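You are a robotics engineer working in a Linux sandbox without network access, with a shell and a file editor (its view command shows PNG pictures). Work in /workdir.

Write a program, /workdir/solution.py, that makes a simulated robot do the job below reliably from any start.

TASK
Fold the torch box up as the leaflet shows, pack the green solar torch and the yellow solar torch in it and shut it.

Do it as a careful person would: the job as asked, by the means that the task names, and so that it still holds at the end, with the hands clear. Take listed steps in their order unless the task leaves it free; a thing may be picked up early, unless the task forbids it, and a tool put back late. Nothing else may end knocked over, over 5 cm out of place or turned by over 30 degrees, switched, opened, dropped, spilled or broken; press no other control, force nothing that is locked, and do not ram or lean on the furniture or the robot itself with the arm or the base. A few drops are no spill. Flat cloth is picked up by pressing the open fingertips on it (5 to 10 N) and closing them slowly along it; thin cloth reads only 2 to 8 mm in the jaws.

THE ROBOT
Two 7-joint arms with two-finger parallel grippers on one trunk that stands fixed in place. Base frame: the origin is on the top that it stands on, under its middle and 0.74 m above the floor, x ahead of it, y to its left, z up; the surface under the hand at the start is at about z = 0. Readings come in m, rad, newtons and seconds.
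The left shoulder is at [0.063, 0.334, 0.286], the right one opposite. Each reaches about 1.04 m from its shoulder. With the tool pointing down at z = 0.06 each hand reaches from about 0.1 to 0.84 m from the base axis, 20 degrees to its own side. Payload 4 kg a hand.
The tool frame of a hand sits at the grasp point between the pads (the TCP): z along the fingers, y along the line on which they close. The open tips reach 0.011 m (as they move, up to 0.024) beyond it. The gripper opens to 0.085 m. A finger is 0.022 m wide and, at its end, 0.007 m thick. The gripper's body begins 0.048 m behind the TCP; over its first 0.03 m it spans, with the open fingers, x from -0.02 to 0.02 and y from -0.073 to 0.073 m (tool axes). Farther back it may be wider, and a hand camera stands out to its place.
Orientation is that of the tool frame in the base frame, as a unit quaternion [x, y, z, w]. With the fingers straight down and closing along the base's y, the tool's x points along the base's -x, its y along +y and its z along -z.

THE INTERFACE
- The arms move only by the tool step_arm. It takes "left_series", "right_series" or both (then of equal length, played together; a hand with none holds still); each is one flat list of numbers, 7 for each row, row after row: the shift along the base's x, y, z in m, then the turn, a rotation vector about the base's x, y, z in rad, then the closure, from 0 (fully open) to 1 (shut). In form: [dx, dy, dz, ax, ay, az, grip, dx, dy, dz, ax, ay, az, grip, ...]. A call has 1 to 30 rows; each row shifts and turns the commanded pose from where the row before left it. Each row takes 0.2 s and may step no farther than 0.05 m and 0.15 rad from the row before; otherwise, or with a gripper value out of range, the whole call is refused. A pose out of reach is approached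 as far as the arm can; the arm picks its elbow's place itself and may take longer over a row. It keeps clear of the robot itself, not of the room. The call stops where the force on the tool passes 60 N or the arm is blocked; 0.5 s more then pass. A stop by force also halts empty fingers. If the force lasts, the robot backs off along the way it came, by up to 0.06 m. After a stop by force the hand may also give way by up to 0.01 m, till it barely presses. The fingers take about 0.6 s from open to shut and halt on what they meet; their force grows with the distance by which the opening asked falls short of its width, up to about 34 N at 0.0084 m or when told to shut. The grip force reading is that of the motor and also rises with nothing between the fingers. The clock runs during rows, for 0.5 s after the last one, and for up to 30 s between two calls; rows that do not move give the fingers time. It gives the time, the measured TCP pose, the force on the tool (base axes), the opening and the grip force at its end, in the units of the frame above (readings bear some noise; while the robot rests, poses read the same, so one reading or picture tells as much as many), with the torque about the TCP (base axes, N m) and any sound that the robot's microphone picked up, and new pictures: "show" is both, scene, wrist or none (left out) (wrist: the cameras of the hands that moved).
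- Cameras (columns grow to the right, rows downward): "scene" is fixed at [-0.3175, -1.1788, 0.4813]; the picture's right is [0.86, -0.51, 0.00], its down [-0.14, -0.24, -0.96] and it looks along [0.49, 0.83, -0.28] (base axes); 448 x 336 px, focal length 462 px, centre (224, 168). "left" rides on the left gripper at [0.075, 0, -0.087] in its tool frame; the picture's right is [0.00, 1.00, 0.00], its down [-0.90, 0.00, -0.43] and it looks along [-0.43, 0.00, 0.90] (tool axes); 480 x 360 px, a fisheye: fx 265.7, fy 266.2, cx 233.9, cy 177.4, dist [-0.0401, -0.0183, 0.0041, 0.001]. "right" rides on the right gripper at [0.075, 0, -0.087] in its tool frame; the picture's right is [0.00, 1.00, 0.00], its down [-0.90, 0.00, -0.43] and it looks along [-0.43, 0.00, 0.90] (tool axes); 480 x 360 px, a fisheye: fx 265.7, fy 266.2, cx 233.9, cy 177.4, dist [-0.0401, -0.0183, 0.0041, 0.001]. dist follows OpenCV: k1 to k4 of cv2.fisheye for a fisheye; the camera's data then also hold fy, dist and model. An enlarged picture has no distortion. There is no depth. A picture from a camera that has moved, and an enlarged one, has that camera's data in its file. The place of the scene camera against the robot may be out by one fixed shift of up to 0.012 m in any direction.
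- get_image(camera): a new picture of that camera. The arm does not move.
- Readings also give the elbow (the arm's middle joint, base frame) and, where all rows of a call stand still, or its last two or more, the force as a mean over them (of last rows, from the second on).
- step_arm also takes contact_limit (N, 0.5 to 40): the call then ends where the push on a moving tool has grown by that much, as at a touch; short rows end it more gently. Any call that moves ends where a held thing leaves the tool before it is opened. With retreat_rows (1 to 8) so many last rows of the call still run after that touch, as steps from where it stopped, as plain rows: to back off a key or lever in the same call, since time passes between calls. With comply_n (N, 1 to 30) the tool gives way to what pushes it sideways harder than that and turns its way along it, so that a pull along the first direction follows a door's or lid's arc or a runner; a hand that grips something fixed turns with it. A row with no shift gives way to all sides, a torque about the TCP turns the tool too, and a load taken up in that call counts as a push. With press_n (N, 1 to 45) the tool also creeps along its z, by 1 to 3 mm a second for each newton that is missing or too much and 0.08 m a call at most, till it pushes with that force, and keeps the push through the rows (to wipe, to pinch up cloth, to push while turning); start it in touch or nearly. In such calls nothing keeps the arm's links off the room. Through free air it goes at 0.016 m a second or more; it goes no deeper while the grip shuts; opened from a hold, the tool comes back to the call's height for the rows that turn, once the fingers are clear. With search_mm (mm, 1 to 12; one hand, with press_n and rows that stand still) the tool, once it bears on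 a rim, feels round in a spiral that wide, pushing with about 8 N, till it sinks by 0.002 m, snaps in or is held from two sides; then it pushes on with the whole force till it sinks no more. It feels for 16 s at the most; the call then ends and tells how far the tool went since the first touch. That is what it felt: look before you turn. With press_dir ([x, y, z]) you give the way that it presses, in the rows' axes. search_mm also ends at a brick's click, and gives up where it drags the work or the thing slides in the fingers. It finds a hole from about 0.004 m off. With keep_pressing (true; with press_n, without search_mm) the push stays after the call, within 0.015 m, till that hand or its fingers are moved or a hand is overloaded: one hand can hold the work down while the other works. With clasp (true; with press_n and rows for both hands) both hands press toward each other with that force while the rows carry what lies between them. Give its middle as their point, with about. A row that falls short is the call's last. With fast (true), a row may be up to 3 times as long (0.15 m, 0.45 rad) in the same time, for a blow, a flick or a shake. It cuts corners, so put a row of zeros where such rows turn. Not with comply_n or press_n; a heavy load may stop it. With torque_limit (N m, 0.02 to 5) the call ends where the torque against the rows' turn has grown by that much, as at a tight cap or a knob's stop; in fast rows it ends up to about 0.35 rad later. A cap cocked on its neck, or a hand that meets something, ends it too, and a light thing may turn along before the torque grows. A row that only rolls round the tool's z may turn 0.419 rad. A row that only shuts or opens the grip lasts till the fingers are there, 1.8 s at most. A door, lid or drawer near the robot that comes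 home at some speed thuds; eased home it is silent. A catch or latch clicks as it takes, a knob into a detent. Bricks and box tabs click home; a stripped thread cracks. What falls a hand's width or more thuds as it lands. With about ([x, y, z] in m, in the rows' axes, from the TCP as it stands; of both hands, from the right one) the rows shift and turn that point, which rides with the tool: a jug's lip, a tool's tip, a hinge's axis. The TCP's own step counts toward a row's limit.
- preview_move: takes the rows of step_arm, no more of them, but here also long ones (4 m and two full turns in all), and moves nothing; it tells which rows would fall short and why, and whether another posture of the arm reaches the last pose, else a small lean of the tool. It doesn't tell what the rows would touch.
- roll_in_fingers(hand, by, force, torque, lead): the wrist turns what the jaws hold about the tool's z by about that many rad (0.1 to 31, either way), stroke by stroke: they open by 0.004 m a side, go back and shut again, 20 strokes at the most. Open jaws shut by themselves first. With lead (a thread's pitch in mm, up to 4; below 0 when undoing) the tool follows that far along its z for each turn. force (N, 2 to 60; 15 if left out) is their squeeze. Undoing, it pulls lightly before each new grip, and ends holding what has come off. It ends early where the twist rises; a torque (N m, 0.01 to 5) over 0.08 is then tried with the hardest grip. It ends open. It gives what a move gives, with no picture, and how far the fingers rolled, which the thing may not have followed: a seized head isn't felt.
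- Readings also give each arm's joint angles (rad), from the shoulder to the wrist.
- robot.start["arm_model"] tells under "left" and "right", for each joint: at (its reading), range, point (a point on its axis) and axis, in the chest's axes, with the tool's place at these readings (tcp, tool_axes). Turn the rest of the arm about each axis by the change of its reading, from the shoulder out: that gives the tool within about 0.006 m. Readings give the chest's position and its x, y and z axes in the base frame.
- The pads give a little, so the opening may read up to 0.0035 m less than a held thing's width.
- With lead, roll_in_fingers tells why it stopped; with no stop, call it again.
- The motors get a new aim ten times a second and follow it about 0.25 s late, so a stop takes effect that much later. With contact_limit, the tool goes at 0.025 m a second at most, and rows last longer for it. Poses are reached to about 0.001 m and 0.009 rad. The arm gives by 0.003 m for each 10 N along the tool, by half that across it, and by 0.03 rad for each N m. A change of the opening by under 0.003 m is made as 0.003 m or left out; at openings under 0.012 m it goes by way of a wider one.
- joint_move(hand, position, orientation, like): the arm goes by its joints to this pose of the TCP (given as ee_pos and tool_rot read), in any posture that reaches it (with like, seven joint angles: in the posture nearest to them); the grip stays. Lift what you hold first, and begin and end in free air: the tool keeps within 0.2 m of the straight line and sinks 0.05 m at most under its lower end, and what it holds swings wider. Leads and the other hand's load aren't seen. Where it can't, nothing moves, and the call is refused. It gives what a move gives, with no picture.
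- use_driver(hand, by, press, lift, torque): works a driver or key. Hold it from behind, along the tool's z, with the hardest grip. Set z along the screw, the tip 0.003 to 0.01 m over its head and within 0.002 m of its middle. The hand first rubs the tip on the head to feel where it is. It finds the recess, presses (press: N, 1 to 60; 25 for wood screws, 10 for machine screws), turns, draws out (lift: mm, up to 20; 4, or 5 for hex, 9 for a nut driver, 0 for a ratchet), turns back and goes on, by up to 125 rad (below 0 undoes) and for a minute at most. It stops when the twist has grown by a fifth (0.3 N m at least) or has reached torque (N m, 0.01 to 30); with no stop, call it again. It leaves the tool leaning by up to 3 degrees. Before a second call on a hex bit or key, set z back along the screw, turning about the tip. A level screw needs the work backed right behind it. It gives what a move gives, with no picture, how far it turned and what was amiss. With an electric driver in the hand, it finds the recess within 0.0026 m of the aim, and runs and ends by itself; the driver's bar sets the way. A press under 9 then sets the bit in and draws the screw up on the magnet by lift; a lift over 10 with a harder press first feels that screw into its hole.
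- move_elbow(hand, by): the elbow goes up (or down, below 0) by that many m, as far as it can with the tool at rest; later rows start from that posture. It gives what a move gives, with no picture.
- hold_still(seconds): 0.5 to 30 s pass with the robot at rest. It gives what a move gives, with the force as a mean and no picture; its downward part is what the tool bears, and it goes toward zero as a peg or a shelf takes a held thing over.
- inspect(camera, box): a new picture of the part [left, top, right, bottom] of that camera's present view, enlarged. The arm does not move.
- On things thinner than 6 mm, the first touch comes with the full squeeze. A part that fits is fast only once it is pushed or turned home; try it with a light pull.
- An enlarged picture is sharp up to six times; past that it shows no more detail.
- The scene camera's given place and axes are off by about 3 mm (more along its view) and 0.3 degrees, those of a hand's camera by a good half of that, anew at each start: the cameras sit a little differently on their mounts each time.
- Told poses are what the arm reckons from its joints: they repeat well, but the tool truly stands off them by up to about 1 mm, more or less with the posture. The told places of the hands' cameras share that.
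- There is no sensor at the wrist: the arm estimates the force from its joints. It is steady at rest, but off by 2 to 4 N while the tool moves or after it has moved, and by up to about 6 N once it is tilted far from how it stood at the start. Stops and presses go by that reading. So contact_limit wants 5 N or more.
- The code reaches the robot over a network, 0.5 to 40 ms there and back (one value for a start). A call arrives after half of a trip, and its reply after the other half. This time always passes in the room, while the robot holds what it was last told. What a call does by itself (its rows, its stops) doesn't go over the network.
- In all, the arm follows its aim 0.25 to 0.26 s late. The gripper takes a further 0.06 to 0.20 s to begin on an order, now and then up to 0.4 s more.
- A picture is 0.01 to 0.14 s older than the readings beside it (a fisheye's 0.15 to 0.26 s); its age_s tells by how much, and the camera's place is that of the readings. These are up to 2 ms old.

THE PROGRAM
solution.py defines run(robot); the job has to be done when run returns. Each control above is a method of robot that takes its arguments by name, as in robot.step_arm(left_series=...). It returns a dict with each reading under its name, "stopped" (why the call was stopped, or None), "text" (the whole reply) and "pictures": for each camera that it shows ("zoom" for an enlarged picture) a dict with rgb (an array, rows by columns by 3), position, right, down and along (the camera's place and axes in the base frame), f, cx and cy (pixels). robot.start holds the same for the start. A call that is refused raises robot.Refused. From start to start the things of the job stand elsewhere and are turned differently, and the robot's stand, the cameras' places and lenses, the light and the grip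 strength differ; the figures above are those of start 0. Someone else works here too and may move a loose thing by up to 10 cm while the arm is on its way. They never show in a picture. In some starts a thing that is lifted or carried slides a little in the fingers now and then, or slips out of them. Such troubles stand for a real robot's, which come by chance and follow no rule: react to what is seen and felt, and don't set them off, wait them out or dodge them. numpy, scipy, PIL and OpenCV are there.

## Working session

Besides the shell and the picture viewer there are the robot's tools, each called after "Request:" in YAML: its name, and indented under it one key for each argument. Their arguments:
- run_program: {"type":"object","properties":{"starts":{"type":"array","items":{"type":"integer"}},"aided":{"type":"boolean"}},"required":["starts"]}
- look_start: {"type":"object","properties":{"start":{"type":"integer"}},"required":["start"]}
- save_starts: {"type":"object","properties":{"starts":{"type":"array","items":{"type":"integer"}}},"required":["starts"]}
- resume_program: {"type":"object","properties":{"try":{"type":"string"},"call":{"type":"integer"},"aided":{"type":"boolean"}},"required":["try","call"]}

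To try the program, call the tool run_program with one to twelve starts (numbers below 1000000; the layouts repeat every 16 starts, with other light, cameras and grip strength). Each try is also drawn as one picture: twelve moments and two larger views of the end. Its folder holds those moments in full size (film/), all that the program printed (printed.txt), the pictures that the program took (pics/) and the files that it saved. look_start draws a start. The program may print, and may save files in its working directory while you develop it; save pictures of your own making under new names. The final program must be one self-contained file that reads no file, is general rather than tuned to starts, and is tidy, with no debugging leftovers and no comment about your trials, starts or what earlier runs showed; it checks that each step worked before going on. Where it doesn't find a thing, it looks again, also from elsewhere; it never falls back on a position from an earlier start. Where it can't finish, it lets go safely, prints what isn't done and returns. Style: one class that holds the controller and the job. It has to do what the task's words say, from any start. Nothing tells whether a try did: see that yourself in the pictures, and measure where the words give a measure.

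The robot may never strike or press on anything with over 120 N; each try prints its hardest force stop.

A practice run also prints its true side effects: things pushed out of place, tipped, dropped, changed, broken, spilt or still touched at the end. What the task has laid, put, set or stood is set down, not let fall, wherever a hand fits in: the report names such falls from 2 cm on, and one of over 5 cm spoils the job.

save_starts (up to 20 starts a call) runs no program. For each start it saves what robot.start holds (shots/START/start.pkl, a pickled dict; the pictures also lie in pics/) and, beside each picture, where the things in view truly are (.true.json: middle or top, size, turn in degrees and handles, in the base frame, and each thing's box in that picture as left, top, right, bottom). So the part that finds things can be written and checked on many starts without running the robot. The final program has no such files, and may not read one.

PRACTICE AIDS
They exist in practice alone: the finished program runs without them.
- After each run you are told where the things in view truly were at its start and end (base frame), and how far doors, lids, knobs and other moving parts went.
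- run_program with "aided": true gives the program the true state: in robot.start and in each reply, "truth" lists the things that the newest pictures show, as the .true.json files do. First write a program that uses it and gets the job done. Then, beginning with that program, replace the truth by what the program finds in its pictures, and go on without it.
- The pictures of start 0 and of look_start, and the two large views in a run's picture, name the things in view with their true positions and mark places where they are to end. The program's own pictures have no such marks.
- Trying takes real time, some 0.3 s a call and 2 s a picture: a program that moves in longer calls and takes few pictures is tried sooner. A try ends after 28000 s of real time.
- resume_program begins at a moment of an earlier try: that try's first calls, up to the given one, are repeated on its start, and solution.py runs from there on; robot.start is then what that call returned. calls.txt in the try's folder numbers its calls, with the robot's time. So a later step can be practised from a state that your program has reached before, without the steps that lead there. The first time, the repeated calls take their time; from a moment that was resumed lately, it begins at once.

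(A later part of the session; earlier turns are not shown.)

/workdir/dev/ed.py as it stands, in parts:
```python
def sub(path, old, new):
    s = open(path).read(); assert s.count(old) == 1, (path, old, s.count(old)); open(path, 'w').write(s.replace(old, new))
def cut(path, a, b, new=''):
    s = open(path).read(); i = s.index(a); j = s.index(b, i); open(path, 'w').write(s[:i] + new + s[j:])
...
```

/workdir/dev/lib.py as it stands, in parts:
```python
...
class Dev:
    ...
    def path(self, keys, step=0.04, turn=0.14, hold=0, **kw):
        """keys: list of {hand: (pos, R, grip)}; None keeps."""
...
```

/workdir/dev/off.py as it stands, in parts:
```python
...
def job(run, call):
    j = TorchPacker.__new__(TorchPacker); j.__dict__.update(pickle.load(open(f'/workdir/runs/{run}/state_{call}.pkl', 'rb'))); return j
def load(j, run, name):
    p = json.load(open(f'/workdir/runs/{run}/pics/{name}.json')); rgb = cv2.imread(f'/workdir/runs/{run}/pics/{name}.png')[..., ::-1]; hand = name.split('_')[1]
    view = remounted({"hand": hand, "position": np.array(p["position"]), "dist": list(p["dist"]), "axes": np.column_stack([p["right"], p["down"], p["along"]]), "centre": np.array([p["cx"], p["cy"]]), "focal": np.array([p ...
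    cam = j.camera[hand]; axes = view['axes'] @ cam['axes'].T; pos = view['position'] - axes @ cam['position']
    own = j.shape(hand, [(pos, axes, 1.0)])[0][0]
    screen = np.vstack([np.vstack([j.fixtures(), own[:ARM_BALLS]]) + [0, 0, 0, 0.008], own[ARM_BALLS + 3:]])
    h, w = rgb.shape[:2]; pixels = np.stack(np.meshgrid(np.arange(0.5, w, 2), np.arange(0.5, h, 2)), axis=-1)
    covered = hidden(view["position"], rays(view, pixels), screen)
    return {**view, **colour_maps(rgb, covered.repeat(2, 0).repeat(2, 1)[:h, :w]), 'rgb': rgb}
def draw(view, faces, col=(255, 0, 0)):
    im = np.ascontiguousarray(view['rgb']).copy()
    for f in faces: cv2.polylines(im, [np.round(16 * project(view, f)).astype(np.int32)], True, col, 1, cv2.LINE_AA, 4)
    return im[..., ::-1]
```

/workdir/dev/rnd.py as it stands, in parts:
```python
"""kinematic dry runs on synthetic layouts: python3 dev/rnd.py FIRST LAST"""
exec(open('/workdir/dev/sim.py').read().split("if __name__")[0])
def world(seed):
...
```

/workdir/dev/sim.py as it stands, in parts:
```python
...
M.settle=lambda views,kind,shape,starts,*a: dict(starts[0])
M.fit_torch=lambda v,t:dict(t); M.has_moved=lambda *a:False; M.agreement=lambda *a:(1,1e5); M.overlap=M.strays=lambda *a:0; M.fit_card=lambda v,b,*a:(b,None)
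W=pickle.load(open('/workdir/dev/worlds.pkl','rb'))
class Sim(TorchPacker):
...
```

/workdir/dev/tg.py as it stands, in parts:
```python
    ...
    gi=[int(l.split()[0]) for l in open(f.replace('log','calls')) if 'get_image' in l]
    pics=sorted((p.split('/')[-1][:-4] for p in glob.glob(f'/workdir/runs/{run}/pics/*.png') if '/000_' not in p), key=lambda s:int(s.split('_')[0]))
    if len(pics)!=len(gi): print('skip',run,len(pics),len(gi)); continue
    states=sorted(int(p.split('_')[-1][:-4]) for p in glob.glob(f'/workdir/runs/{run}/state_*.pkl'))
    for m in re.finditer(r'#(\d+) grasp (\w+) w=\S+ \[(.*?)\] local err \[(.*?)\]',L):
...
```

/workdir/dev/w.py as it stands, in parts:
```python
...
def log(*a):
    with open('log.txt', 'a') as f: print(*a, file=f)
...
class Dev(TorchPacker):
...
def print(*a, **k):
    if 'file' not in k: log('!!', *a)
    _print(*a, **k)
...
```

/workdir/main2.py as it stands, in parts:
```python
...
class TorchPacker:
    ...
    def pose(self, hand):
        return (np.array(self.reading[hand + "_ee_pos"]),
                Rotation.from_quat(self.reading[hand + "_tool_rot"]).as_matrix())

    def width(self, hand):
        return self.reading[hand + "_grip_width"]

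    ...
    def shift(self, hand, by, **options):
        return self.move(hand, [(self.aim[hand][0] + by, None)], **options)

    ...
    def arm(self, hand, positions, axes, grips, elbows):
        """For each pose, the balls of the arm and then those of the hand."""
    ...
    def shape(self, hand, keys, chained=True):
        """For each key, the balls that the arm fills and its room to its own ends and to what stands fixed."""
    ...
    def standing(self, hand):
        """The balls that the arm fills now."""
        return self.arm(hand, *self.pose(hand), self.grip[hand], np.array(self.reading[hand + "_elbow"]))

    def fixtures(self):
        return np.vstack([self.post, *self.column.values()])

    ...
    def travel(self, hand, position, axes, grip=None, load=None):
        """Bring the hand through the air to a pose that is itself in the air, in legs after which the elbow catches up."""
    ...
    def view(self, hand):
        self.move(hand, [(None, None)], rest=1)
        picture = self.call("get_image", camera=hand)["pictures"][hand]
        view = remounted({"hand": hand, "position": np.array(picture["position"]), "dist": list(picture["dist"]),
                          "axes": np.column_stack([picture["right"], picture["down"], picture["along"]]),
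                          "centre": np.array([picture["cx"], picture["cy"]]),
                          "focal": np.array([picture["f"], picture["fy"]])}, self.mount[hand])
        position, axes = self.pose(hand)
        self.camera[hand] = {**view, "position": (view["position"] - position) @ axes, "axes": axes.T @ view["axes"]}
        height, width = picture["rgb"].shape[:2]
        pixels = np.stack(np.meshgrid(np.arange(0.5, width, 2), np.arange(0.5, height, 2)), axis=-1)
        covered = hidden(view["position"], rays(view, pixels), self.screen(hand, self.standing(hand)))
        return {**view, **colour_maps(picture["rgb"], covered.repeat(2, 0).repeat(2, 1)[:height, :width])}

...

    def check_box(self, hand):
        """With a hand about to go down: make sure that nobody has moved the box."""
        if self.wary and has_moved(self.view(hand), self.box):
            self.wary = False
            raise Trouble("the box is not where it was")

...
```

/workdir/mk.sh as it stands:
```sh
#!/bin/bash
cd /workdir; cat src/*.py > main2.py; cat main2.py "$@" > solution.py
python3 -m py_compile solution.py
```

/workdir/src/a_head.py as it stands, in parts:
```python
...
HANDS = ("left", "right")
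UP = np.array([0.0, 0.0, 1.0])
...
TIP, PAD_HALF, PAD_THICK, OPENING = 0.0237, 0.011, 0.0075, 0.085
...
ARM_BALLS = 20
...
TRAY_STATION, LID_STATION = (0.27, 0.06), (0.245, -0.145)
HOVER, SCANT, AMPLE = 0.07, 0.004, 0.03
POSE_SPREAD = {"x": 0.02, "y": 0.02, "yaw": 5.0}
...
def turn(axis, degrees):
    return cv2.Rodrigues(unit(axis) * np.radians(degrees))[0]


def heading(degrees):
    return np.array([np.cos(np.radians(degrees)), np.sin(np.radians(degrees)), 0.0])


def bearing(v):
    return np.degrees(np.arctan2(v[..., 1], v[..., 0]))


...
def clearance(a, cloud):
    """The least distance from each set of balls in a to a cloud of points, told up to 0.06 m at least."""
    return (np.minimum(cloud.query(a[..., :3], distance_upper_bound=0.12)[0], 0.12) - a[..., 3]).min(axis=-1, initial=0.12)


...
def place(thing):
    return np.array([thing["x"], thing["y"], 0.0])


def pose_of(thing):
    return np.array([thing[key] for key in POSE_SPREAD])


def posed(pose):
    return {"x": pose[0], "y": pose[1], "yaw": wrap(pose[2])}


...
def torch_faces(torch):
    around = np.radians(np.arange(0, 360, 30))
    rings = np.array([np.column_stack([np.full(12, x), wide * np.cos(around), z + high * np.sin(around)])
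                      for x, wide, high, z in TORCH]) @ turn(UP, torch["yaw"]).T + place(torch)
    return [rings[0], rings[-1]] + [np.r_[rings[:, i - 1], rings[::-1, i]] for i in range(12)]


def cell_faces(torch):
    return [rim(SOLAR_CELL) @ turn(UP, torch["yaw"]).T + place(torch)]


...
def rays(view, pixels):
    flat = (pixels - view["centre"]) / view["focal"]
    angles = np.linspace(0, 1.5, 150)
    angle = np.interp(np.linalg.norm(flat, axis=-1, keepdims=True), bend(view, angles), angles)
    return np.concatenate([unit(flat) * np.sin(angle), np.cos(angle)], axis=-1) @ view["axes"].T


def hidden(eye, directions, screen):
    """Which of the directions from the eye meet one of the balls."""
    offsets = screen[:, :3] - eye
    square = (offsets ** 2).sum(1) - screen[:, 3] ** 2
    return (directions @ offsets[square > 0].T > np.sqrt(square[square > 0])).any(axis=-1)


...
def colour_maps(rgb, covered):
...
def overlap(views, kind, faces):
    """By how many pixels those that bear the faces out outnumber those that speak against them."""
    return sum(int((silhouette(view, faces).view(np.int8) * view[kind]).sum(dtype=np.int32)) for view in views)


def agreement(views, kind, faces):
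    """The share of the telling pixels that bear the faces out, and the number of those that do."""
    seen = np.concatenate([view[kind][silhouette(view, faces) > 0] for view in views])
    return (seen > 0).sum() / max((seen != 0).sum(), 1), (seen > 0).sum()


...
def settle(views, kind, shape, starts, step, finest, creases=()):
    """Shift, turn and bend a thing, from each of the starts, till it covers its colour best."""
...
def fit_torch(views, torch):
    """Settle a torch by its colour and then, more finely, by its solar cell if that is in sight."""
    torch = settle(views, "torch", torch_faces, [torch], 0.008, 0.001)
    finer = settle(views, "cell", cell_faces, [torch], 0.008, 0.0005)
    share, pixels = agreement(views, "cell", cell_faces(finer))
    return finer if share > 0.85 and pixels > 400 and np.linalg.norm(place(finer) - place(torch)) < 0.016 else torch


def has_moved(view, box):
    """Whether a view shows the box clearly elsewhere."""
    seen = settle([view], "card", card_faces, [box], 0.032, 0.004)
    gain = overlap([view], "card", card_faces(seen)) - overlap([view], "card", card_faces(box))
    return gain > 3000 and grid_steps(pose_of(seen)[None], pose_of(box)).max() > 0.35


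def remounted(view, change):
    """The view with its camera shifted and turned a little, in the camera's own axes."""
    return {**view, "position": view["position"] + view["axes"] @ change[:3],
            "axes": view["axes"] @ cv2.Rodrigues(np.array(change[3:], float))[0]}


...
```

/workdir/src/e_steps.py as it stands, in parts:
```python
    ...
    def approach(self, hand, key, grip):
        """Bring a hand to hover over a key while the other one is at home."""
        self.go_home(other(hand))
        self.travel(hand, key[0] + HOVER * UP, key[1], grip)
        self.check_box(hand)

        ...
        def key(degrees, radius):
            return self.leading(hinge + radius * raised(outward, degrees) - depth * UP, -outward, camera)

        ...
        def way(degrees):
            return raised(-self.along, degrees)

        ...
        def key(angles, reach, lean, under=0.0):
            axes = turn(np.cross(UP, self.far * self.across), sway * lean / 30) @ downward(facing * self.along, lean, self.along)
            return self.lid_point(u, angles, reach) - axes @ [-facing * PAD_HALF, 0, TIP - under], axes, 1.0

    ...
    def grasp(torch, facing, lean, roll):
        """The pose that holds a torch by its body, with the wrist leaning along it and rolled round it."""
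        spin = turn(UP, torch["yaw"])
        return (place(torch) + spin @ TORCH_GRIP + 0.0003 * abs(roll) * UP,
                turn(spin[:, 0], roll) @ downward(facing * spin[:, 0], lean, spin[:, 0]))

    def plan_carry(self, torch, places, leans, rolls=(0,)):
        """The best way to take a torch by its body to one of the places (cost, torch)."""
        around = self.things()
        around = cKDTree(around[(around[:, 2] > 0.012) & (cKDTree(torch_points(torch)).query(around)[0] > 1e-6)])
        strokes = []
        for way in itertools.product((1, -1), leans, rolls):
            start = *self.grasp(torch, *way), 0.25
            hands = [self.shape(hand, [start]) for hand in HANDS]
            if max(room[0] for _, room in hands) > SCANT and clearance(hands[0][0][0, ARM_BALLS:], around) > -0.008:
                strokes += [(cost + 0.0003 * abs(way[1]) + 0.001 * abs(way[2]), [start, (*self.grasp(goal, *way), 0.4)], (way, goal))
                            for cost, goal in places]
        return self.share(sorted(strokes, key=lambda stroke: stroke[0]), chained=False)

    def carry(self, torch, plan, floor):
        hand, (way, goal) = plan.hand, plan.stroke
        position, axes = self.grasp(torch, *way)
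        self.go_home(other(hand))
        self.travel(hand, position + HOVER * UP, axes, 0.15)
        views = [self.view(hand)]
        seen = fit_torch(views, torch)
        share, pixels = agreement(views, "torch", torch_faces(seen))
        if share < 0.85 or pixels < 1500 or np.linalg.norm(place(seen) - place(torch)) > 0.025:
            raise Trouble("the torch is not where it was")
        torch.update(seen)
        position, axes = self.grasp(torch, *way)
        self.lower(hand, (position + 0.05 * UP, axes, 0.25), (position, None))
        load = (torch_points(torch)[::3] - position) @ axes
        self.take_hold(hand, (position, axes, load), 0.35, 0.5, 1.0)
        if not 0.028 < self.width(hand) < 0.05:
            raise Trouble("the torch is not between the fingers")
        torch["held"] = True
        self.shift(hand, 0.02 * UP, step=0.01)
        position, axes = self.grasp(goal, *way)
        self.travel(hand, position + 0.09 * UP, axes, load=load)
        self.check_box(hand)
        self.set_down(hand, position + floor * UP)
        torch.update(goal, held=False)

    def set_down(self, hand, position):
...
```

View /tmp/a.png

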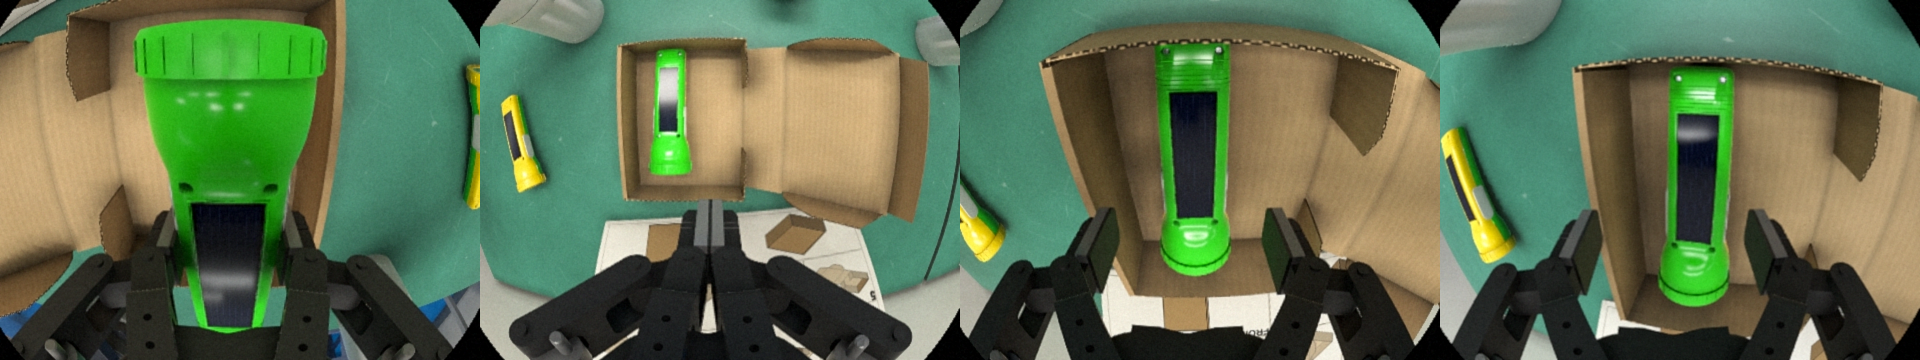

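```bash
cd /workdir && export OMP_NUM_THREADS=1 OPENBLAS_NUM_THREADS=1 && cat > /tmp/f.py <<'E'
import sys,glob,re; sys.path.insert(0,'/workdir/dev')
from off import *
import off
def load2(j, run, name, grip):
    p = json.load(open(f'/workdir/runs/{run}/pics/{name}.json')); rgb = cv2.imread(f'/workdir/runs/{run}/pics/{name}.png')[..., ::-1]; hand = name.split('_')[1]
    view = remounted({"hand": hand, "position": np.array(p["position"]), "dist": list(p["dist"]), "axes": np.column_stack([p["right"], p["down"], p["along"]]), "centre": np.array([p["cx"], p["cy"]]), "focal": np.array([p["f"], p["fy"]])}, j.mount[hand])
    cam = j.camera[hand]; axes = view['axes'] @ cam['axes'].T; pos = view['position'] - axes @ cam['position']
    own = j.shape(hand, [(pos, axes, grip)])[0][0]
    screen = np.vstack([np.vstack([j.fixtures(), own[:ARM_BALLS]]) + [0, 0, 0, 0.008], own[ARM_BALLS + 3:]])
    h, w = rgb.shape[:2]; pixels = np.stack(np.meshgrid(np.arange(0.5, w, 2), np.arange(0.5, h, 2)), axis=-1)
    covered = hidden(view["position"], rays(view, pixels), screen)
    return {**view, **colour_maps(rgb, covered.repeat(2, 0).repeat(2, 1)[:h, :w]), 'rgb': rgb},pos,axes
ims=[]
for run in ('088_start175','088_start176','088_start177'):
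    L=open(f'runs/{run}/log.txt').read()
    gi=[int(l.split()[0]) for l in open(f'runs/{run}/calls.txt') if 'get_image' in l]
    pics=sorted((p.split('/')[-1][:-4] for p in glob.glob(f'/workdir/runs/{run}/pics/*.png') if '/000_' not in p), key=lambda s:int(s.split('_')[0]))
    states=sorted(int(p.split('_')[-1][:-4]) for p in glob.glob(f'/workdir/runs/{run}/state_*.pkl'))
    for m in re.finditer(r'(FAKE \S+\n)?  #(\d+) grasp (\w+) w=\S+ \[(.*?)\] local err \[(.*?)\]',L):
        n=int(m[2]); k=min(i for i,c in enumerate(gi) if c>n); j=job(run,max(s for s in states if s<n))
        for grip in (1.0,0.5):
            v,pos,axes=load2(j,run,pics[k],grip)
            if pos[2]>0.14: continue
            v={**v,'position':v['position']-(pos[2]-0.029)*UP}; res=[]
            for f in (0,180):
                yaw=bearing(axes[:,0])+f; g=posed(np.r_[(pos+0.014*heading(yaw))[:2],yaw]); b=settle([v],'torch',torch_faces,[g],0.008,0.001); s=fit_torch([v],g)
                res.append((overlap([v],'torch',torch_faces(s))+overlap([v],'cell',cell_faces(s)),f,(place(b)-place(g))@heading(yaw)*1000,((place(s)-place(g))@turn(UP,yaw)*1000)[:2],agreement([v],'cell',cell_faces(s)),s))
            r=max(res,key=lambda r:r[0]); print(run,n,(m[1] or '').strip(),m[5],grip,'facing',r[1],'body %.1f'%r[2],r[3],'%.2f %d'%r[4])
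E
python3 /tmp/f.py
```

```text
088_start175 96   0.7  1.1 -0.  1.0 facing 0 body -8.0 [-2.037 -0.404] 0.98 2603
088_start175 96   0.7  1.1 -0.  0.5 facing 0 body -8.0 [-1.649 -2.019] 1.00 7388
088_start175 608 FAKE box -0.8 -0.1  0.  1.0 facing 0 body -3.0 [ 2.    -0.056] 0.99 1500
088_start175 608 FAKE box -0.8 -0.1  0.  0.5 facing 0 body -3.0 [ 2.    -0.021] 1.00 5032
088_start175 637 FAKE slide-22 1.4 0.8 0.  1.0 facing 0 body -5.9 [ -5.879 -10.332] 0.62 1445
088_start175 637 FAKE slide-22 1.4 0.8 0.  0.5 facing 0 body -7.0 [-6.991 -8.349] 0.84 4204
088_start175 663 FAKE slip   3.3   0.1 -31.  1.0 facing 0 body -27.5 [-27.479  18.2  ] 0.68 198
088_start175 663 FAKE slip   3.3   0.1 -31.  0.5 facing 0 body -29.0 [-29.009  -1.957] 1.00 3040
088_start176 164   0.3 -0.2  0.  1.0 facing 0 body -4.0 [-0.     0.556] 0.99 1300
088_start176 164   0.3 -0.2  0.  0.5 facing 0 body -4.0 [-0.     0.556] 0.98 4249
088_start176 713 FAKE slide14 -0.2 -0.1  0.  1.0 facing 0 body -16.0 [-13.     -0.028] 0.99 544
088_start176 713 FAKE slide14 -0.2 -0.1  0.  0.5 facing 0 body -16.0 [-13.   0.] 1.00 3964
088_start176 907 FAKE None 2.9 2.3 1.6 1.0 facing 180 body -2.0 [-1.999 -0.056] 1.00 4338
088_start176 907 FAKE None 2.9 2.3 1.6 0.5 facing 180 body -2.0 [-1.964 -1.441] 1.00 8593
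088_start176 935  0.5 0.4 0.  1.0 facing 180 body 3.0 [1.    0.042] 1.00 2502
088_start176 935  0.5 0.4 0.  0.5 facing 180 body 3.0 [1.    0.042] 1.00 6358
088_start176 984  0.6 0.5 0.  1.0 facing 0 body -4.0 [-2.982  0.86 ] 0.85 417
088_start176 984  0.6 0.5 0.  0.5 facing 0 body -4.0 [-2.862 -0.955] 0.98 3769
088_start177 51  -0.2  0.3 -0.  1.0 facing 0 body -6.0 [1.999 0.112] 1.00 3539
088_start177 51  -0.2  0.3 -0.  0.5 facing 0 body -6.0 [2.457 1.105] 1.00 8184
088_start177 655 FAKE slide-22 2.2 0.6 0.  1.0 facing 0 body 7.0 [22.5   -0.007] 1.00 9269
088_start177 655 FAKE slide-22 2.2 0.6 0.  0.5 facing 0 body 7.0 [22.5   -0.007] 1.00 12925
088_start177 677 FAKE box   2.2  -1.8 -27.4 1.0 facing 180 body -1.3 [-3.574  2.973] 1.00 4696
088_start177 677 FAKE box   2.2  -1.8 -27.4 0.5 facing 180 body -1.0 [-3.561  1.331] 1.00 7991
088_start177 712   1.7 -0.   0.  1.0 facing 0 body -9.0 [-0.5 -0. ] 1.00 3202
088_start177 712   1.7 -0.   0.  0.5 facing 0 body -9.0 [-0.5    0.003] 1.00 7959
088_start177 740 FAKE slide14  0.6 -1.9  0.  1.0 facing 0 body -15.0 [-14.988   1.447] 1.00 404
088_start177 740 FAKE slide14  0.6 -1.9  0.  0.5 facing 0 body -15.0 [-14.988  -0.053] 1.00 3945
088_start177 807 FAKE None  0.9  0.7 -2.  1.0 facing 0 body -24.6 [-24.608  -4.639] 1.00 20
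088_start177 807 FAKE None  0.9  0.7 -2.  0.5 facing 0 body -24.6 [-24.562  -5.952] 0.92 2997
```

```bash
cd /workdir && export OMP_NUM_THREADS=1 OPENBLAS_NUM_THREADS=1 && python3 - <<'E'
s=open('/tmp/f.py').read()
i=s.index("        for grip in (1.0,0.5):")
s=s[:i]+'''        v,pos,axes=load2(j,run,pics[k],0.5)
        v={**v,'position':v['position']-(pos[2]-0.029)*UP}; res=[]
        for f in (0,180):
            yaw=bearing(axes[:,0])+f; g=posed(np.r_[(pos+0.014*heading(yaw))[:2],yaw])
            c=[posed(pose_of(g)+d*heading(yaw)) for d in np.arange(-0.04,0.04,0.001)]
            s=max(c,key=lambda t:overlap([v],'cell',cell_faces(t)))
            res.append((overlap([v],'torch',torch_faces(s)),f,((place(s)-place(g))@turn(UP,yaw)*1000)[0],agreement([v],'cell',cell_faces(s)),agreement([v],'torch',torch_faces(s))[0],s))
        r=max(res,key=lambda r:r[0]); print(run,n,(m[1] or '').strip(),m[5],'z %.3f'%pos[2],'facing',r[1],'%.0f'%r[2],'%.2f %d'%r[3],'%.2f'%r[4])
        if n in (637,663,807,984): ims.append(draw(v,cell_faces(r[5])))
cv2.imwrite('/tmp/a.png',np.hstack(ims))
'''
open('/tmp/f.py','w').write(s)
E
python3 /tmp/f.py
```

```text
088_start175 96   0.7  1.1 -0.  z 0.119 facing 0 -1 0.94 7085 0.99
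088_start175 608 FAKE box -0.8 -0.1  0.  z 0.118 facing 0 2 1.00 5032 0.99
088_start175 637 FAKE slide-22 1.4 0.8 0.  z 0.119 facing 0 23 0.95 12373 1.00
088_start175 663 FAKE slip   3.3   0.1 -31.  z 0.119 facing 180 0 0.99 8758 0.95
088_start176 164   0.3 -0.2  0.  z 0.119 facing 0 0 0.98 4241 1.00
088_start176 713 FAKE slide14 -0.2 -0.1  0.  z 0.119 facing 0 -13 1.00 3955 0.94
088_start176 907 FAKE None 2.9 2.3 1.6 z 0.122 facing 180 -2 0.96 8441 0.98
088_start176 935  0.5 0.4 0.  z 0.118 facing 180 1 1.00 6346 0.95
088_start176 984  0.6 0.5 0.  z 0.119 facing 0 -3 0.97 3732 0.99
088_start176 1028 FAKE None 1.9 0.5 0.  z 0.290 facing 180 26 0.97 3282 0.47
088_start177 51  -0.2  0.3 -0.  z 0.117 facing 0 2 0.98 7926 1.00
088_start177 655 FAKE slide-22 2.2 0.6 0.  z 0.119 facing 0 22 1.00 12836 1.00
088_start177 677 FAKE box   2.2  -1.8 -27.4 z 0.123 facing 180 -4 0.97 7798 0.88
088_start177 712   1.7 -0.   0.  z 0.119 facing 0 -1 1.00 7863 1.00
088_start177 740 FAKE slide14  0.6 -1.9  0.  z 0.119 facing 0 -15 1.00 3938 1.00
088_start177 763 FAKE slipover  0.2  1.1 -2.  z 0.290 facing 180 22 1.00 3548 0.44
088_start177 807 FAKE None  0.9  0.7 -2.  z 0.120 facing 0 6 0.99 9500 0.85
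```

View /tmp/a.png

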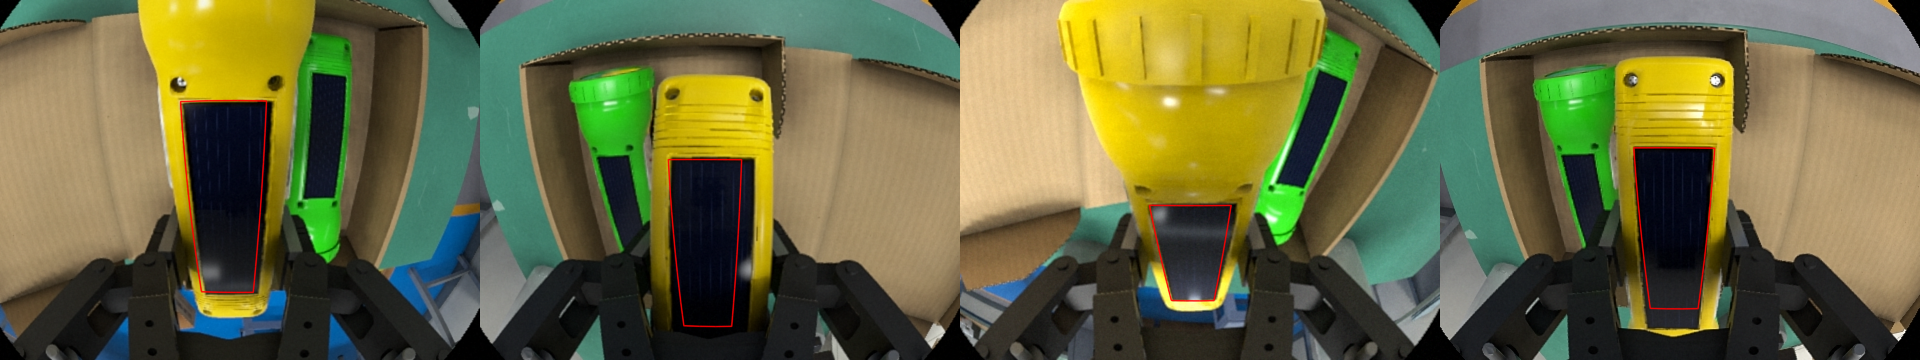

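```bash
cd /workdir && PYTHONPATH=dev python3 - <<'E'
from ed import *
sub(B,'''self.arm(hand, *self.pose(hand), self.grip[hand], np.array(''','''self.arm(hand, *self.pose(hand), 1 - self.width(hand) / OPENING, np.array(''')
sub(C,'''    def check_box(self, hand):
        """With a hand about to go down: make sure that nobody has moved the box."""
        if self.wary and has_moved(self.view(hand), self.box):''','''    def check_box(self, view):
        """With a hand about to go down: make sure that nobody has moved the box."""
        if self.wary and has_moved(view, self.box):''')
sub(E,'''        self.travel(hand, key[0] + HOVER * UP, key[1], grip)
        self.check_box(hand)''','''        self.travel(hand, key[0] + HOVER * UP, key[1], grip)
        self.check_box(self.view(hand))''')
sub(E,'''        self.travel(hand, position + 0.09 * UP, axes, load=load)
        self.check_box(hand)
        self.set_down(hand, position + floor * UP)
''','''        self.travel(hand, position + LIFT * UP, axes, load=load)
        view = self.view(hand)
        self.check_box(view)
        slid = slide_in_fingers(view, goal)
        self.shift(hand, -slid, step=0.02)
        self.set_down(hand, position - slid + floor * UP)
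''')
sub(E,'self.travel(hand, position + 0.09 * UP, axes, load=load)\n                    self.set','self.travel(hand, position + LIFT * UP, axes, load=load)\n                    self.set')
sub(A,'HOVER, SCANT, AMPLE = 0.07, 0.004, 0.03','HOVER, LIFT, SCANT, AMPLE = 0.07, 0.09, 0.004, 0.03')
sub(A,'''def has_moved(''','''def slide_in_fingers(view, goal):
    """By how much a torch that is held over its goal has slid along itself; nothing if its solar cell does not tell."""
    cell = cell_faces(goal)[0] + LIFT * UP
    slid = max(np.outer(np.arange(-0.04, 0.04, 0.001), heading(goal["yaw"])), key=lambda by: overlap([view], "cell", [cell + by]))
    share, pixels = agreement([view], "cell", [cell + slid])
    return slid * (share > 0.9 and pixels > 1500)


def has_moved(''')
cut(E,'''            hands = [self.shape(hand, [start]) for hand in HANDS]''','''        return self.share(sorted(strokes''','''            ends = [(*self.grasp(goal, *way), 0.4) for _, goal in places]
            filled = self.shape(HANDS[0], [start, *ends], chained=False)[0][:, ARM_BALLS:]
            camera_clear = clearance(filled[:, :3], around) > 0.004
            if (camera_clear[0] and clearance(filled[0], around) > -0.008
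                    and any(self.shape(hand, [start])[1][0] > SCANT for hand in HANDS)):
                strokes += [(cost + 0.0003 * abs(way[1]) + 0.001 * abs(way[2]), [start, end], (way, goal))
                            for (cost, goal), end, clear in zip(places, ends, camera_clear[1:]) if clear]
''')
sub('/workdir/dev/sim.py',"M.has_moved=","M.slide_in_fingers=lambda *a:np.zeros(3); M.has_moved=")
E
sed -n '/def plan_carry/,/def carry/p' src/e_steps.py; ./mk.sh; export OMP_NUM_THREADS=1 OPENBLAS_NUM_THREADS=1; (timeout 560 python3 dev/sim.py 0 1 2 3 4 5 6 7 9 > /tmp/s1 &  timeout 560 python3 dev/sim.py 10 11 12 13 14 15 > /tmp/s2; wait); cat /tmp/s1 /tmp/s2 | sed 's/DRAG\(.\)([^)]*)/D\1/g'
```

```text
    def plan_carry(self, torch, places, leans, rolls=(0,)):
        """The best way to take a torch by its body to one of the places (cost, torch)."""
        around = self.things()
        around = cKDTree(around[(around[:, 2] > 0.012) & (cKDTree(torch_points(torch)).query(around)[0] > 1e-6)])
        strokes = []
        for way in itertools.product((1, -1), leans, rolls):
            start = *self.grasp(torch, *way), 0.25
            ends = [(*self.grasp(goal, *way), 0.4) for _, goal in places]
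            filled = self.shape(HANDS[0], [start, *ends], chained=False)[0][:, ARM_BALLS:]
            camera_clear = clearance(filled[:, :3], around) > 0.004
            if (camera_clear[0] and clearance(filled[0], around) > -0.008
                    and any(self.shape(hand, [start])[1][0] > SCANT for hand in HANDS)):
                strokes += [(cost + 0.0003 * abs(way[1]) + 0.001 * abs(way[2]), [start, end], (way, goal))
                            for (cost, goal), end, clear in zip(places, ends, camera_clear[1:]) if clear]
        return self.share(sorted(strokes, key=lambda stroke: stroke[0]), chained=False)

    def carry(self, torch, plan, floor):
0 R29 PARKl(0.54,0.26)15/0:30 Dl R22 [25s] L30 Dr R30 R19 L30 Dr R20 L30 L30 Dl R25 L16 R21 PACKl(0.24,-0.16)0/0:30 PACKr(0.24,-0.10)15/0:18 R21 | sim 709 s cpu 77 s
1 PARKr(0.28,-0.66)0/0:30 R30 Dl L27 R30 L13 L30 R24 L23 R30 R30 Dl L28 R16 L21 PACKr(0.24,0.16)0/0:30 PACKr(0.24,0.10)0/0:30 L21 | sim 666 s cpu 57 s
2 PARKr(0.16,-0.64)-15/0:30 R30 [20s] PARKr(0.18,-0.74)0/0:30 Dl L27 [23s] R30 L13 L30 R24 L23 R30 R30 Dl L28 R16 L21 PACKr(0.24,0.16)0/0:30 PACKr(0.24,0.10)0/0:30 L21 | sim 694 s cpu 74 s
3 PARKr(0.32,-0.46)30/0:30 R30 [28s] PARKl(0.50,0.42)30/0:30 Dl R24 [17s] L30 Dl R30 R29 L30 Dl R23 L30 L30 Dl R28 L19 R21 PACKl(0.24,-0.16)0/0:30 PACKr(0.24,-0.10)0/0:30 R21 | sim 734 s cpu 84 s
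4 L14 PARKl(0.22,0.66)0/0:30 Dr L27 R30 L13 L30 R24 L23 R30 R30 Dl L28 R16 L21 PACKl(0.24,0.16)15/0:30 PACKl(0.24,0.10)-15/0:30 L21 | sim 633 s cpu 42 s
5 PARKr(0.16,-0.64)15/0:30 R30 [18s] L19 Dl R30 L13 L30 R24 PARKr(0.24,-0.54)0/0:30 L23 R30 R30 Dl L28 R16 L21 PACKr(0.24,0.16)0/0:30 PACKr(0.24,0.10)0/0:30 L21 | sim 670 s cpu 67 s
6 PARKr(0.14,-0.66)0/-12:14 R30 [15s] Dl L27 R30 L13 L30 R24 L23 R30 R30 Dl L28 R16 L21 PACKr(0.24,0.16)0/0:30 PACKr(0.24,0.10)0/0:30 L21 | sim 663 s cpu 58 s
7 L26 Dl L21 R30 Dl L30 L30 R30 L19 R30 R30 Dl L28 R16 L21 PACKr(0.24,0.16)0/0:30 PACKr(0.24,0.10)0/0:30 L21 | sim 716 s cpu 54 s
10 PARKr(0.16,-0.66)0/0:27 R30 L19 PARKr(0.32,-0.64)0/0:30 Dl R30 L13 L30 R24 L23 R30 R30 Dl L28 R16 L21 PACKr(0.24,0.16)0/0:30 PACKr(0.24,0.10)0/0:30 L21 | sim 692 s cpu 62 s
11 R30 L21 Dl R30 L13 L30 R24 L23 R30 R30 PARKr(0.26,-0.66)0/0:30 Dl L28 [20s] R16 L21 PACKr(0.24,0.16)0/0:30 PACKr(0.24,0.10)0/0:30 L21 | sim 676 s cpu 55 s
12 L30 L20 R29 Dl L21 L30 R30 PARKr(0.24,-0.70)0/0:30 L23 R30 R30 Dl L28 R16 L21 PACKr(0.24,0.16)0/0:30 PACKr(0.24,0.10)0/0:30 L21 | sim 645 s cpu 49 s
13 PARKr(0.20,-0.68)-15/0:30 R30 [16s] L29 PARKr(0.36,-0.68)0/0:30 Dl R30 [23s] L13 L30 R24 L23 R30 R30 Dl L28 R19 L21 PACKr(0.24,0.16)0/0:30 PACKr(0.24,0.10)0/0:30 L21 | sim 687 s cpu 73 s
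14 PARKr(0.32,-0.44)15/0:30 L28 [16s] PARKl(0.50,0.42)30/0:30 Dl R23 L30 Dl R21 [21s] R30 Dl L23 [19s] Dl R22 L30 L30 Dl R27 L19 R23 PACKl(0.23,-0.16)0/0:30 PACKr(0.23,-0.10)0/0:30 R23 | sim 740 s cpu 104 s
15 R30 PARKr(0.28,-0.60)0/0:30 Dl L27 [16s] R30 L13 L30 R24 L23 R30 R30 Dl L28 R16 L21 PACKr(0.24,0.16)15/0:12 PACKr(0.24,0.10)0/0:30 L21 | sim 652 s cpu 51 s
```

```bash
cd /workdir; cat >> dev/d.py <<'E'
_overview = Dev.overview
def overview(self, stations):
    views = _overview(self, stations)
    if self.table is None and SURVEY_FAULT:
        k = 2 + self.n % 4
        views[:k] = [{**v, 'position': v['position'] + [0.02, 0.025, 0]} for v in views[:k]]; log('  !! FAKE survey shift', k)
    return views
Dev.overview = overview
SURVEY_FAULT = True
E
cat > /tmp/e.py <<'E'
P_BOX = 0.15
FAULTS = ['slide16', 'slide-22', 'slip', 'slipover', 'slip']
E
./mk.sh dev/w.py dev/d.py /tmp/e.py
```

```text
(no output)
```

Request:
run_program:
  starts: [178,179,182,183]
  aided: true

```text
start 178: the program ran to its end; ended at 1735 s after 844 calls; force stops 0; side effects: twin yellow was dropped, not set down; yellow solar torch was let fall 26 cm into its place; picture: runs/089_start178/film.png
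truly, at the start (base frame, m): torch box middle [0.216, -0.157, 0.001], turned -179.0 degrees; green solar torch middle [0.159, -0.535, 0.024], turned 75.0 degrees; torch box inside top [0.216, -0.158, 0.002], turned -179.0 degrees; yellow solar torch middle [0.179, 0.191, 0.024], turned 73.0 degrees; solar lid middle [0.117, -0.9, 0.005], turned 90.0 degrees; mirror cone middle [-0.013, -0.9, 0.009], turned 90.0 degrees; torch box left front ear middle [0.351, -0.046, 0.001], turned to -0.0 degrees (shut 90.0, open 0.0); torch box left side middle [0.352, -0.155, 0.001], turned to -0.0 degrees (shut 90.0, open 0.0); torch box lid flap middle [0.22, -0.491, 0.001], turned to -0.0 degrees (shut 90.0, open 0.0); lantern globe middle [-0.013, -1.02, 0.03], turned 90.0 degrees; torch box left back ear middle [0.354, -0.264, 0.001], turned to 0.0 degrees (shut 90.0, open 0.0)
truly, at the end (base frame, m): solar lid middle [0.117, -0.9, 0.005], turned 90.0 degrees; torch box wall top middle [0.244, 0.23, 0.067], turned to 79.9 degrees (shut 90.0, open 0.0); torch box left front ear middle [0.319, 0.231, 0.034], turned to 89.6 degrees (shut 90.0, open 0.0); torch box front wall middle [0.244, 0.233, 0.034], turned to 89.7 degrees (shut 90.0, open 0.0); torch box inner wall middle [0.244, 0.227, 0.035], turned to 99.4 degrees (shut 90.0, open 0.0)
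truly, parts that move: torch box left front ear turns from 90 (shut) to 0 (open) degrees: -0 at the start, -59.6 to 148.9 on the way, 89.6 at the end; torch box left side turns from 90 (shut) to 0 (open) degrees: -0 at the start, -0 to 158.1 on the way, 89.3 at the end; torch box lid flap turns from 90 (shut) to 0 (open) degrees: -0 at the start, -0 to 95.8 on the way, 89.2 at the end; torch box left back ear turns from 90 (shut) to 0 (open) degrees: 0 at the start, -59.6 to 148.9 on the way, 89.6 at the end; torch box left lid wing turns from 90 (shut) to 0 (open) degrees: 0 at the start, 0 to 156.6 on the way, 89.4 at the end; torch box lid turns from 90 (shut) to 0 (open) degrees: 0 at the start, -1.6 to 91 on the way, 91 at the end; torch box right lid wing turns from 90 (shut) to 0 (open) degrees: 0 at the start, 0 to 156.6 on the way, 92.2 at the end; torch box front wall turns from 90 (shut) to 0 (open) degrees: -0 at the start, -0 to 90.4 on the way, 89.7 at the end
While trying to fold the right back ear in: the box is not where it was.
While trying to pack the second torch: the held thing left the tool (faked).
While trying to pack the second torch: the held thing left the tool (faked).
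The box is folded, packed and shut.

start 179: the program ran to its end; ended at 2630 s after 1206 calls; force stops 0; side effects: twin green was dropped, not set down; green solar torch was let fall 11 cm into its place; picture: runs/089_start179/film.png
truly, at the start (base frame, m): torch box middle [0.167, -0.128, 0.001], turned 5.0 degrees; green solar torch middle [0.233, 0.312, 0.024], turned -80.0 degrees; torch box inside top [0.167, -0.127, 0.002], turned 5.0 degrees; yellow solar torch middle [0.245, -0.356, 0.024], turned -75.0 degrees; box leaflet middle [0.494, -0.157, 0.133], turned -97.0 degrees; torch box right back ear middle [0.295, -0.008, 0.001], turned to 0.0 degrees (shut 90.0, open 0.0); torch box right side middle [0.304, -0.117, 0.001], turned to -0.0 degrees (shut 90.0, open 0.0); torch box right lid wing middle [0.275, 0.112, 0.001], turned to 0.0 degrees (shut 90.0, open 0.0); torch box right front ear middle [0.312, -0.226, 0.001], turned to -0.0 degrees (shut 90.0, open 0.0)
truly, at the end (base frame, m): green solar torch middle [0.274, -0.147, 0.057], turned -78.0 degrees; yellow solar torch middle [0.321, -0.46, 0.024], turned -89.0 degrees; mirror cone middle [0.313, 0.7, 0.009], turned -90.0 degrees; solar lid middle [0.183, 0.7, 0.005], turned -90.0 degrees; lantern globe middle [0.313, 0.82, 0.03], turned -90.0 degrees; lantern foot middle [0.263, 0.96, 0.02], turned -90.0 degrees; torch box wall top middle [0.244, -0.224, 0.067], turned to 80.2 degrees (shut 90.0, open 0.0); torch box front wall middle [0.244, -0.226, 0.034], turned to 89.6 degrees (shut 90.0, open 0.0)
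truly, parts that move: torch box right back ear turns from 90 (shut) to 0 (open) degrees: 0 at the start, -59.2 to 149.6 on the way, 88.4 at the end; torch box right side turns from 90 (shut) to 0 (open) degrees: -0 at the start, -0 to 158 on the way, 88.8 at the end; torch box right lid wing turns from 90 (shut) to 0 (open) degrees: 0 at the start, 0 to 156.8 on the way, 89.9 at the end; torch box right front ear turns from 90 (shut) to 0 (open) degrees: -0 at the start, -59.3 to 149.9 on the way, 89.6 at the end; torch box back wall turns from 90 (shut) to 0 (open) degrees: -0 at the start, -0.9 to 90.4 on the way, 33.1 at the end; torch box lid turns from 90 (shut) to 0 (open) degrees: 0 at the start, -0.1 to 20.6 on the way, 6.1 at the end; torch box inner wall turns from 90 (shut) to 0 (open) degrees: -0 at the start, -0.2 to 105.6 on the way, 99.1 at the end; torch box wall top turns from 90 (shut) to 0 (open) degrees: -0 at the start, -0.5 to 100.6 on the way, 80.2 at the end
While trying to roll the front wall into its slots: the box is not where it was.
While trying to raise the back wall: the box is not where it was.
While trying to pack the first torch: the held thing left the tool (faked).
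While trying to pack the first torch: the torches are not both in sight.
While trying to pack the first torch: the torches are not both in sight.
While trying to pack the first torch: the torches are not both in sight.
While trying to pack the first torch: the torches are not both in sight.
While trying to pack the first torch: the torches are not both in sight.
Not done: the robot could not pack the first torch, and the steps after that are left.

start 182: the program ran to its end; ended at 1695 s after 804 calls; force stops 0; side effects: twin yellow was dropped, not set down; yellow solar torch was let fall 24 cm into its place; picture: runs/089_start182/film.png
truly, at the start (base frame, m): torch box middle [0.193, -0.043, 0.001], turned 166.0 degrees; green solar torch middle [0.208, -0.566, 0.024], turned 75.0 degrees; torch box inside top [0.193, -0.044, 0.002], turned 166.0 degrees; yellow solar torch middle [0.068, 0.202, 0.024], turned 99.0 degrees; torch box left side middle [0.325, -0.076, 0.001], turned to -0.0 degrees (shut 90.0, open 0.0); solar lid middle [0.117, -0.9, 0.005], turned 90.0 degrees; torch box left front ear middle [0.352, 0.03, 0.001], turned to -0.0 degrees (shut 90.0, open 0.0); torch box left back ear middle [0.298, -0.182, 0.001], turned to 0.0 degrees (shut 90.0, open 0.0); torch box front wall middle [0.221, 0.069, 0.001], turned to -0.0 degrees (shut 90.0, open 0.0); mirror cone middle [-0.013, -0.9, 0.009], turned 90.0 degrees; torch box wall top middle [0.23, 0.103, 0.001], turned to -0.0 degrees (shut 90.0, open 0.0); torch box back wall middle [0.165, -0.154, 0.001], turned to -0.0 degrees (shut 90.0, open 0.0); torch box inner wall middle [0.238, 0.137, 0.001], turned to -0.0 degrees (shut 90.0, open 0.0); torch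 box left lid wing middle [0.258, -0.297, 0.001], turned to 0.0 degrees (shut 90.0, open 0.0); lantern globe middle [-0.013, -1.02, 0.03], turned 90.0 degrees; torch box lid middle [0.137, -0.262, 0.001], turned to 0.0 degrees (shut 90.0, open 0.0)
truly, at the end (base frame, m): solar lid middle [0.117, -0.9, 0.005], turned 90.0 degrees; torch box wall top middle [0.245, 0.231, 0.067], turned to 86.8 degrees (shut 90.0, open 0.0); torch box front wall middle [0.245, 0.233, 0.034], turned to 89.6 degrees (shut 90.0, open 0.0); torch box inner wall middle [0.245, 0.228, 0.035], turned to 92.5 degrees (shut 90.0, open 0.0)
truly, parts that move: torch box left side turns from 90 (shut) to 0 (open) degrees: -0 at the start, -0 to 157.3 on the way, 89.6 at the end; torch box left front ear turns from 90 (shut) to 0 (open) degrees: -0 at the start, -56.7 to 149.2 on the way, 89.6 at the end; torch box left back ear turns from 90 (shut) to 0 (open) degrees: 0 at the start, -56.7 to 148.8 on the way, 89.5 at the end; torch box front wall turns from 90 (shut) to 0 (open) degrees: -0 at the start, -0 to 90.4 on the way, 89.6 at the end; torch box wall top turns from 90 (shut) to 0 (open) degrees: -0 at the start, -0.5 to 100.7 on the way, 86.8 at the end; torch box back wall turns from 90 (shut) to 0 (open) degrees: -0 at the start, -0.6 to 90.4 on the way, 88.5 at the end; torch box inner wall turns from 90 (shut) to 0 (open) degrees: -0 at the start, -0.2 to 106.9 on the way, 92.5 at the end; torch box left lid wing turns from 90 (shut) to 0 (open) degrees: 0 at the start, 0 to 158 on the way, 89.9 at the end
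While trying to fold the right front ear in: the box is not where it was.
While trying to pack the first torch: the box is not where it was.
While trying to pack the second torch: the held thing left the tool (faked).
While trying to pack the second torch: the held thing left the tool (faked).
The box is folded, packed and shut.

start 183: the program ran to its end; ended at 1705 s after 802 calls; force stops 0; side effects: none; picture: runs/089_start183/film.png
truly, at the start (base frame, m): torch box middle [0.097, -0.155, 0.001], turned -177.0 degrees; green solar torch middle [0.186, -0.618, 0.024], turned 62.0 degrees; torch box inside top [0.097, -0.156, 0.002], turned -177.0 degrees; yellow solar torch middle [0.03, 0.169, 0.024], turned 95.0 degrees; solar lid middle [0.067, -0.95, 0.005], turned 90.0 degrees; torch box lid flap middle [0.112, -0.488, 0.001], turned to -0.0 degrees (shut 90.0, open 0.0); mirror cone middle [-0.063, -0.95, 0.009], turned 90.0 degrees; torch box left front ear middle [0.228, -0.039, 0.001], turned to -0.0 degrees (shut 90.0, open 0.0); torch box left side middle [0.234, -0.148, 0.001], turned to 0.0 degrees (shut 90.0, open 0.0)
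truly, at the end (base frame, m): torch box wall top middle [0.243, 0.224, 0.067], turned to 87.5 degrees (shut 90.0, open 0.0); torch box front wall middle [0.243, 0.226, 0.034], turned to 89.6 degrees (shut 90.0, open 0.0); torch box inner wall middle [0.243, 0.221, 0.035], turned to 91.9 degrees (shut 90.0, open 0.0); torch box lid flap middle [0.243, 0.218, 0.037], turned to 87.8 degrees (shut 90.0, open 0.0)
truly, parts that move: torch box lid flap turns from 90 (shut) to 0 (open) degrees: -0 at the start, -0 to 98.8 on the way, 87.8 at the end; torch box left front ear turns from 90 (shut) to 0 (open) degrees: -0 at the start, -56.9 to 153.7 on the way, 89.6 at the end; torch box left side turns from 90 (shut) to 0 (open) degrees: 0 at the start, 0 to 157.4 on the way, 89.9 at the end; torch box left lid wing turns from 90 (shut) to 0 (open) degrees: 0 at the start, -0.2 to 157.1 on the way, 90.1 at the end; torch box lid turns from 90 (shut) to 0 (open) degrees: 0 at the start, -1.6 to 92.2 on the way, 92.2 at the end; torch box left back ear turns from 90 (shut) to 0 (open) degrees: 0 at the start, -56.9 to 152.6 on the way, 89.5 at the end; torch box inner wall turns from 90 (shut) to 0 (open) degrees: -0 at the start, -0.2 to 105.4 on the way, 91.9 at the end; torch box wall top turns from 90 (shut) to 0 (open) degrees: -0 at the start, -0.1 to 102.2 on the way, 87.5 at the end
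While trying to crease the left wing: the box is not where it was.
While trying to pack the second torch: the held thing left the tool (faked).
The box is folded, packed and shut.
```

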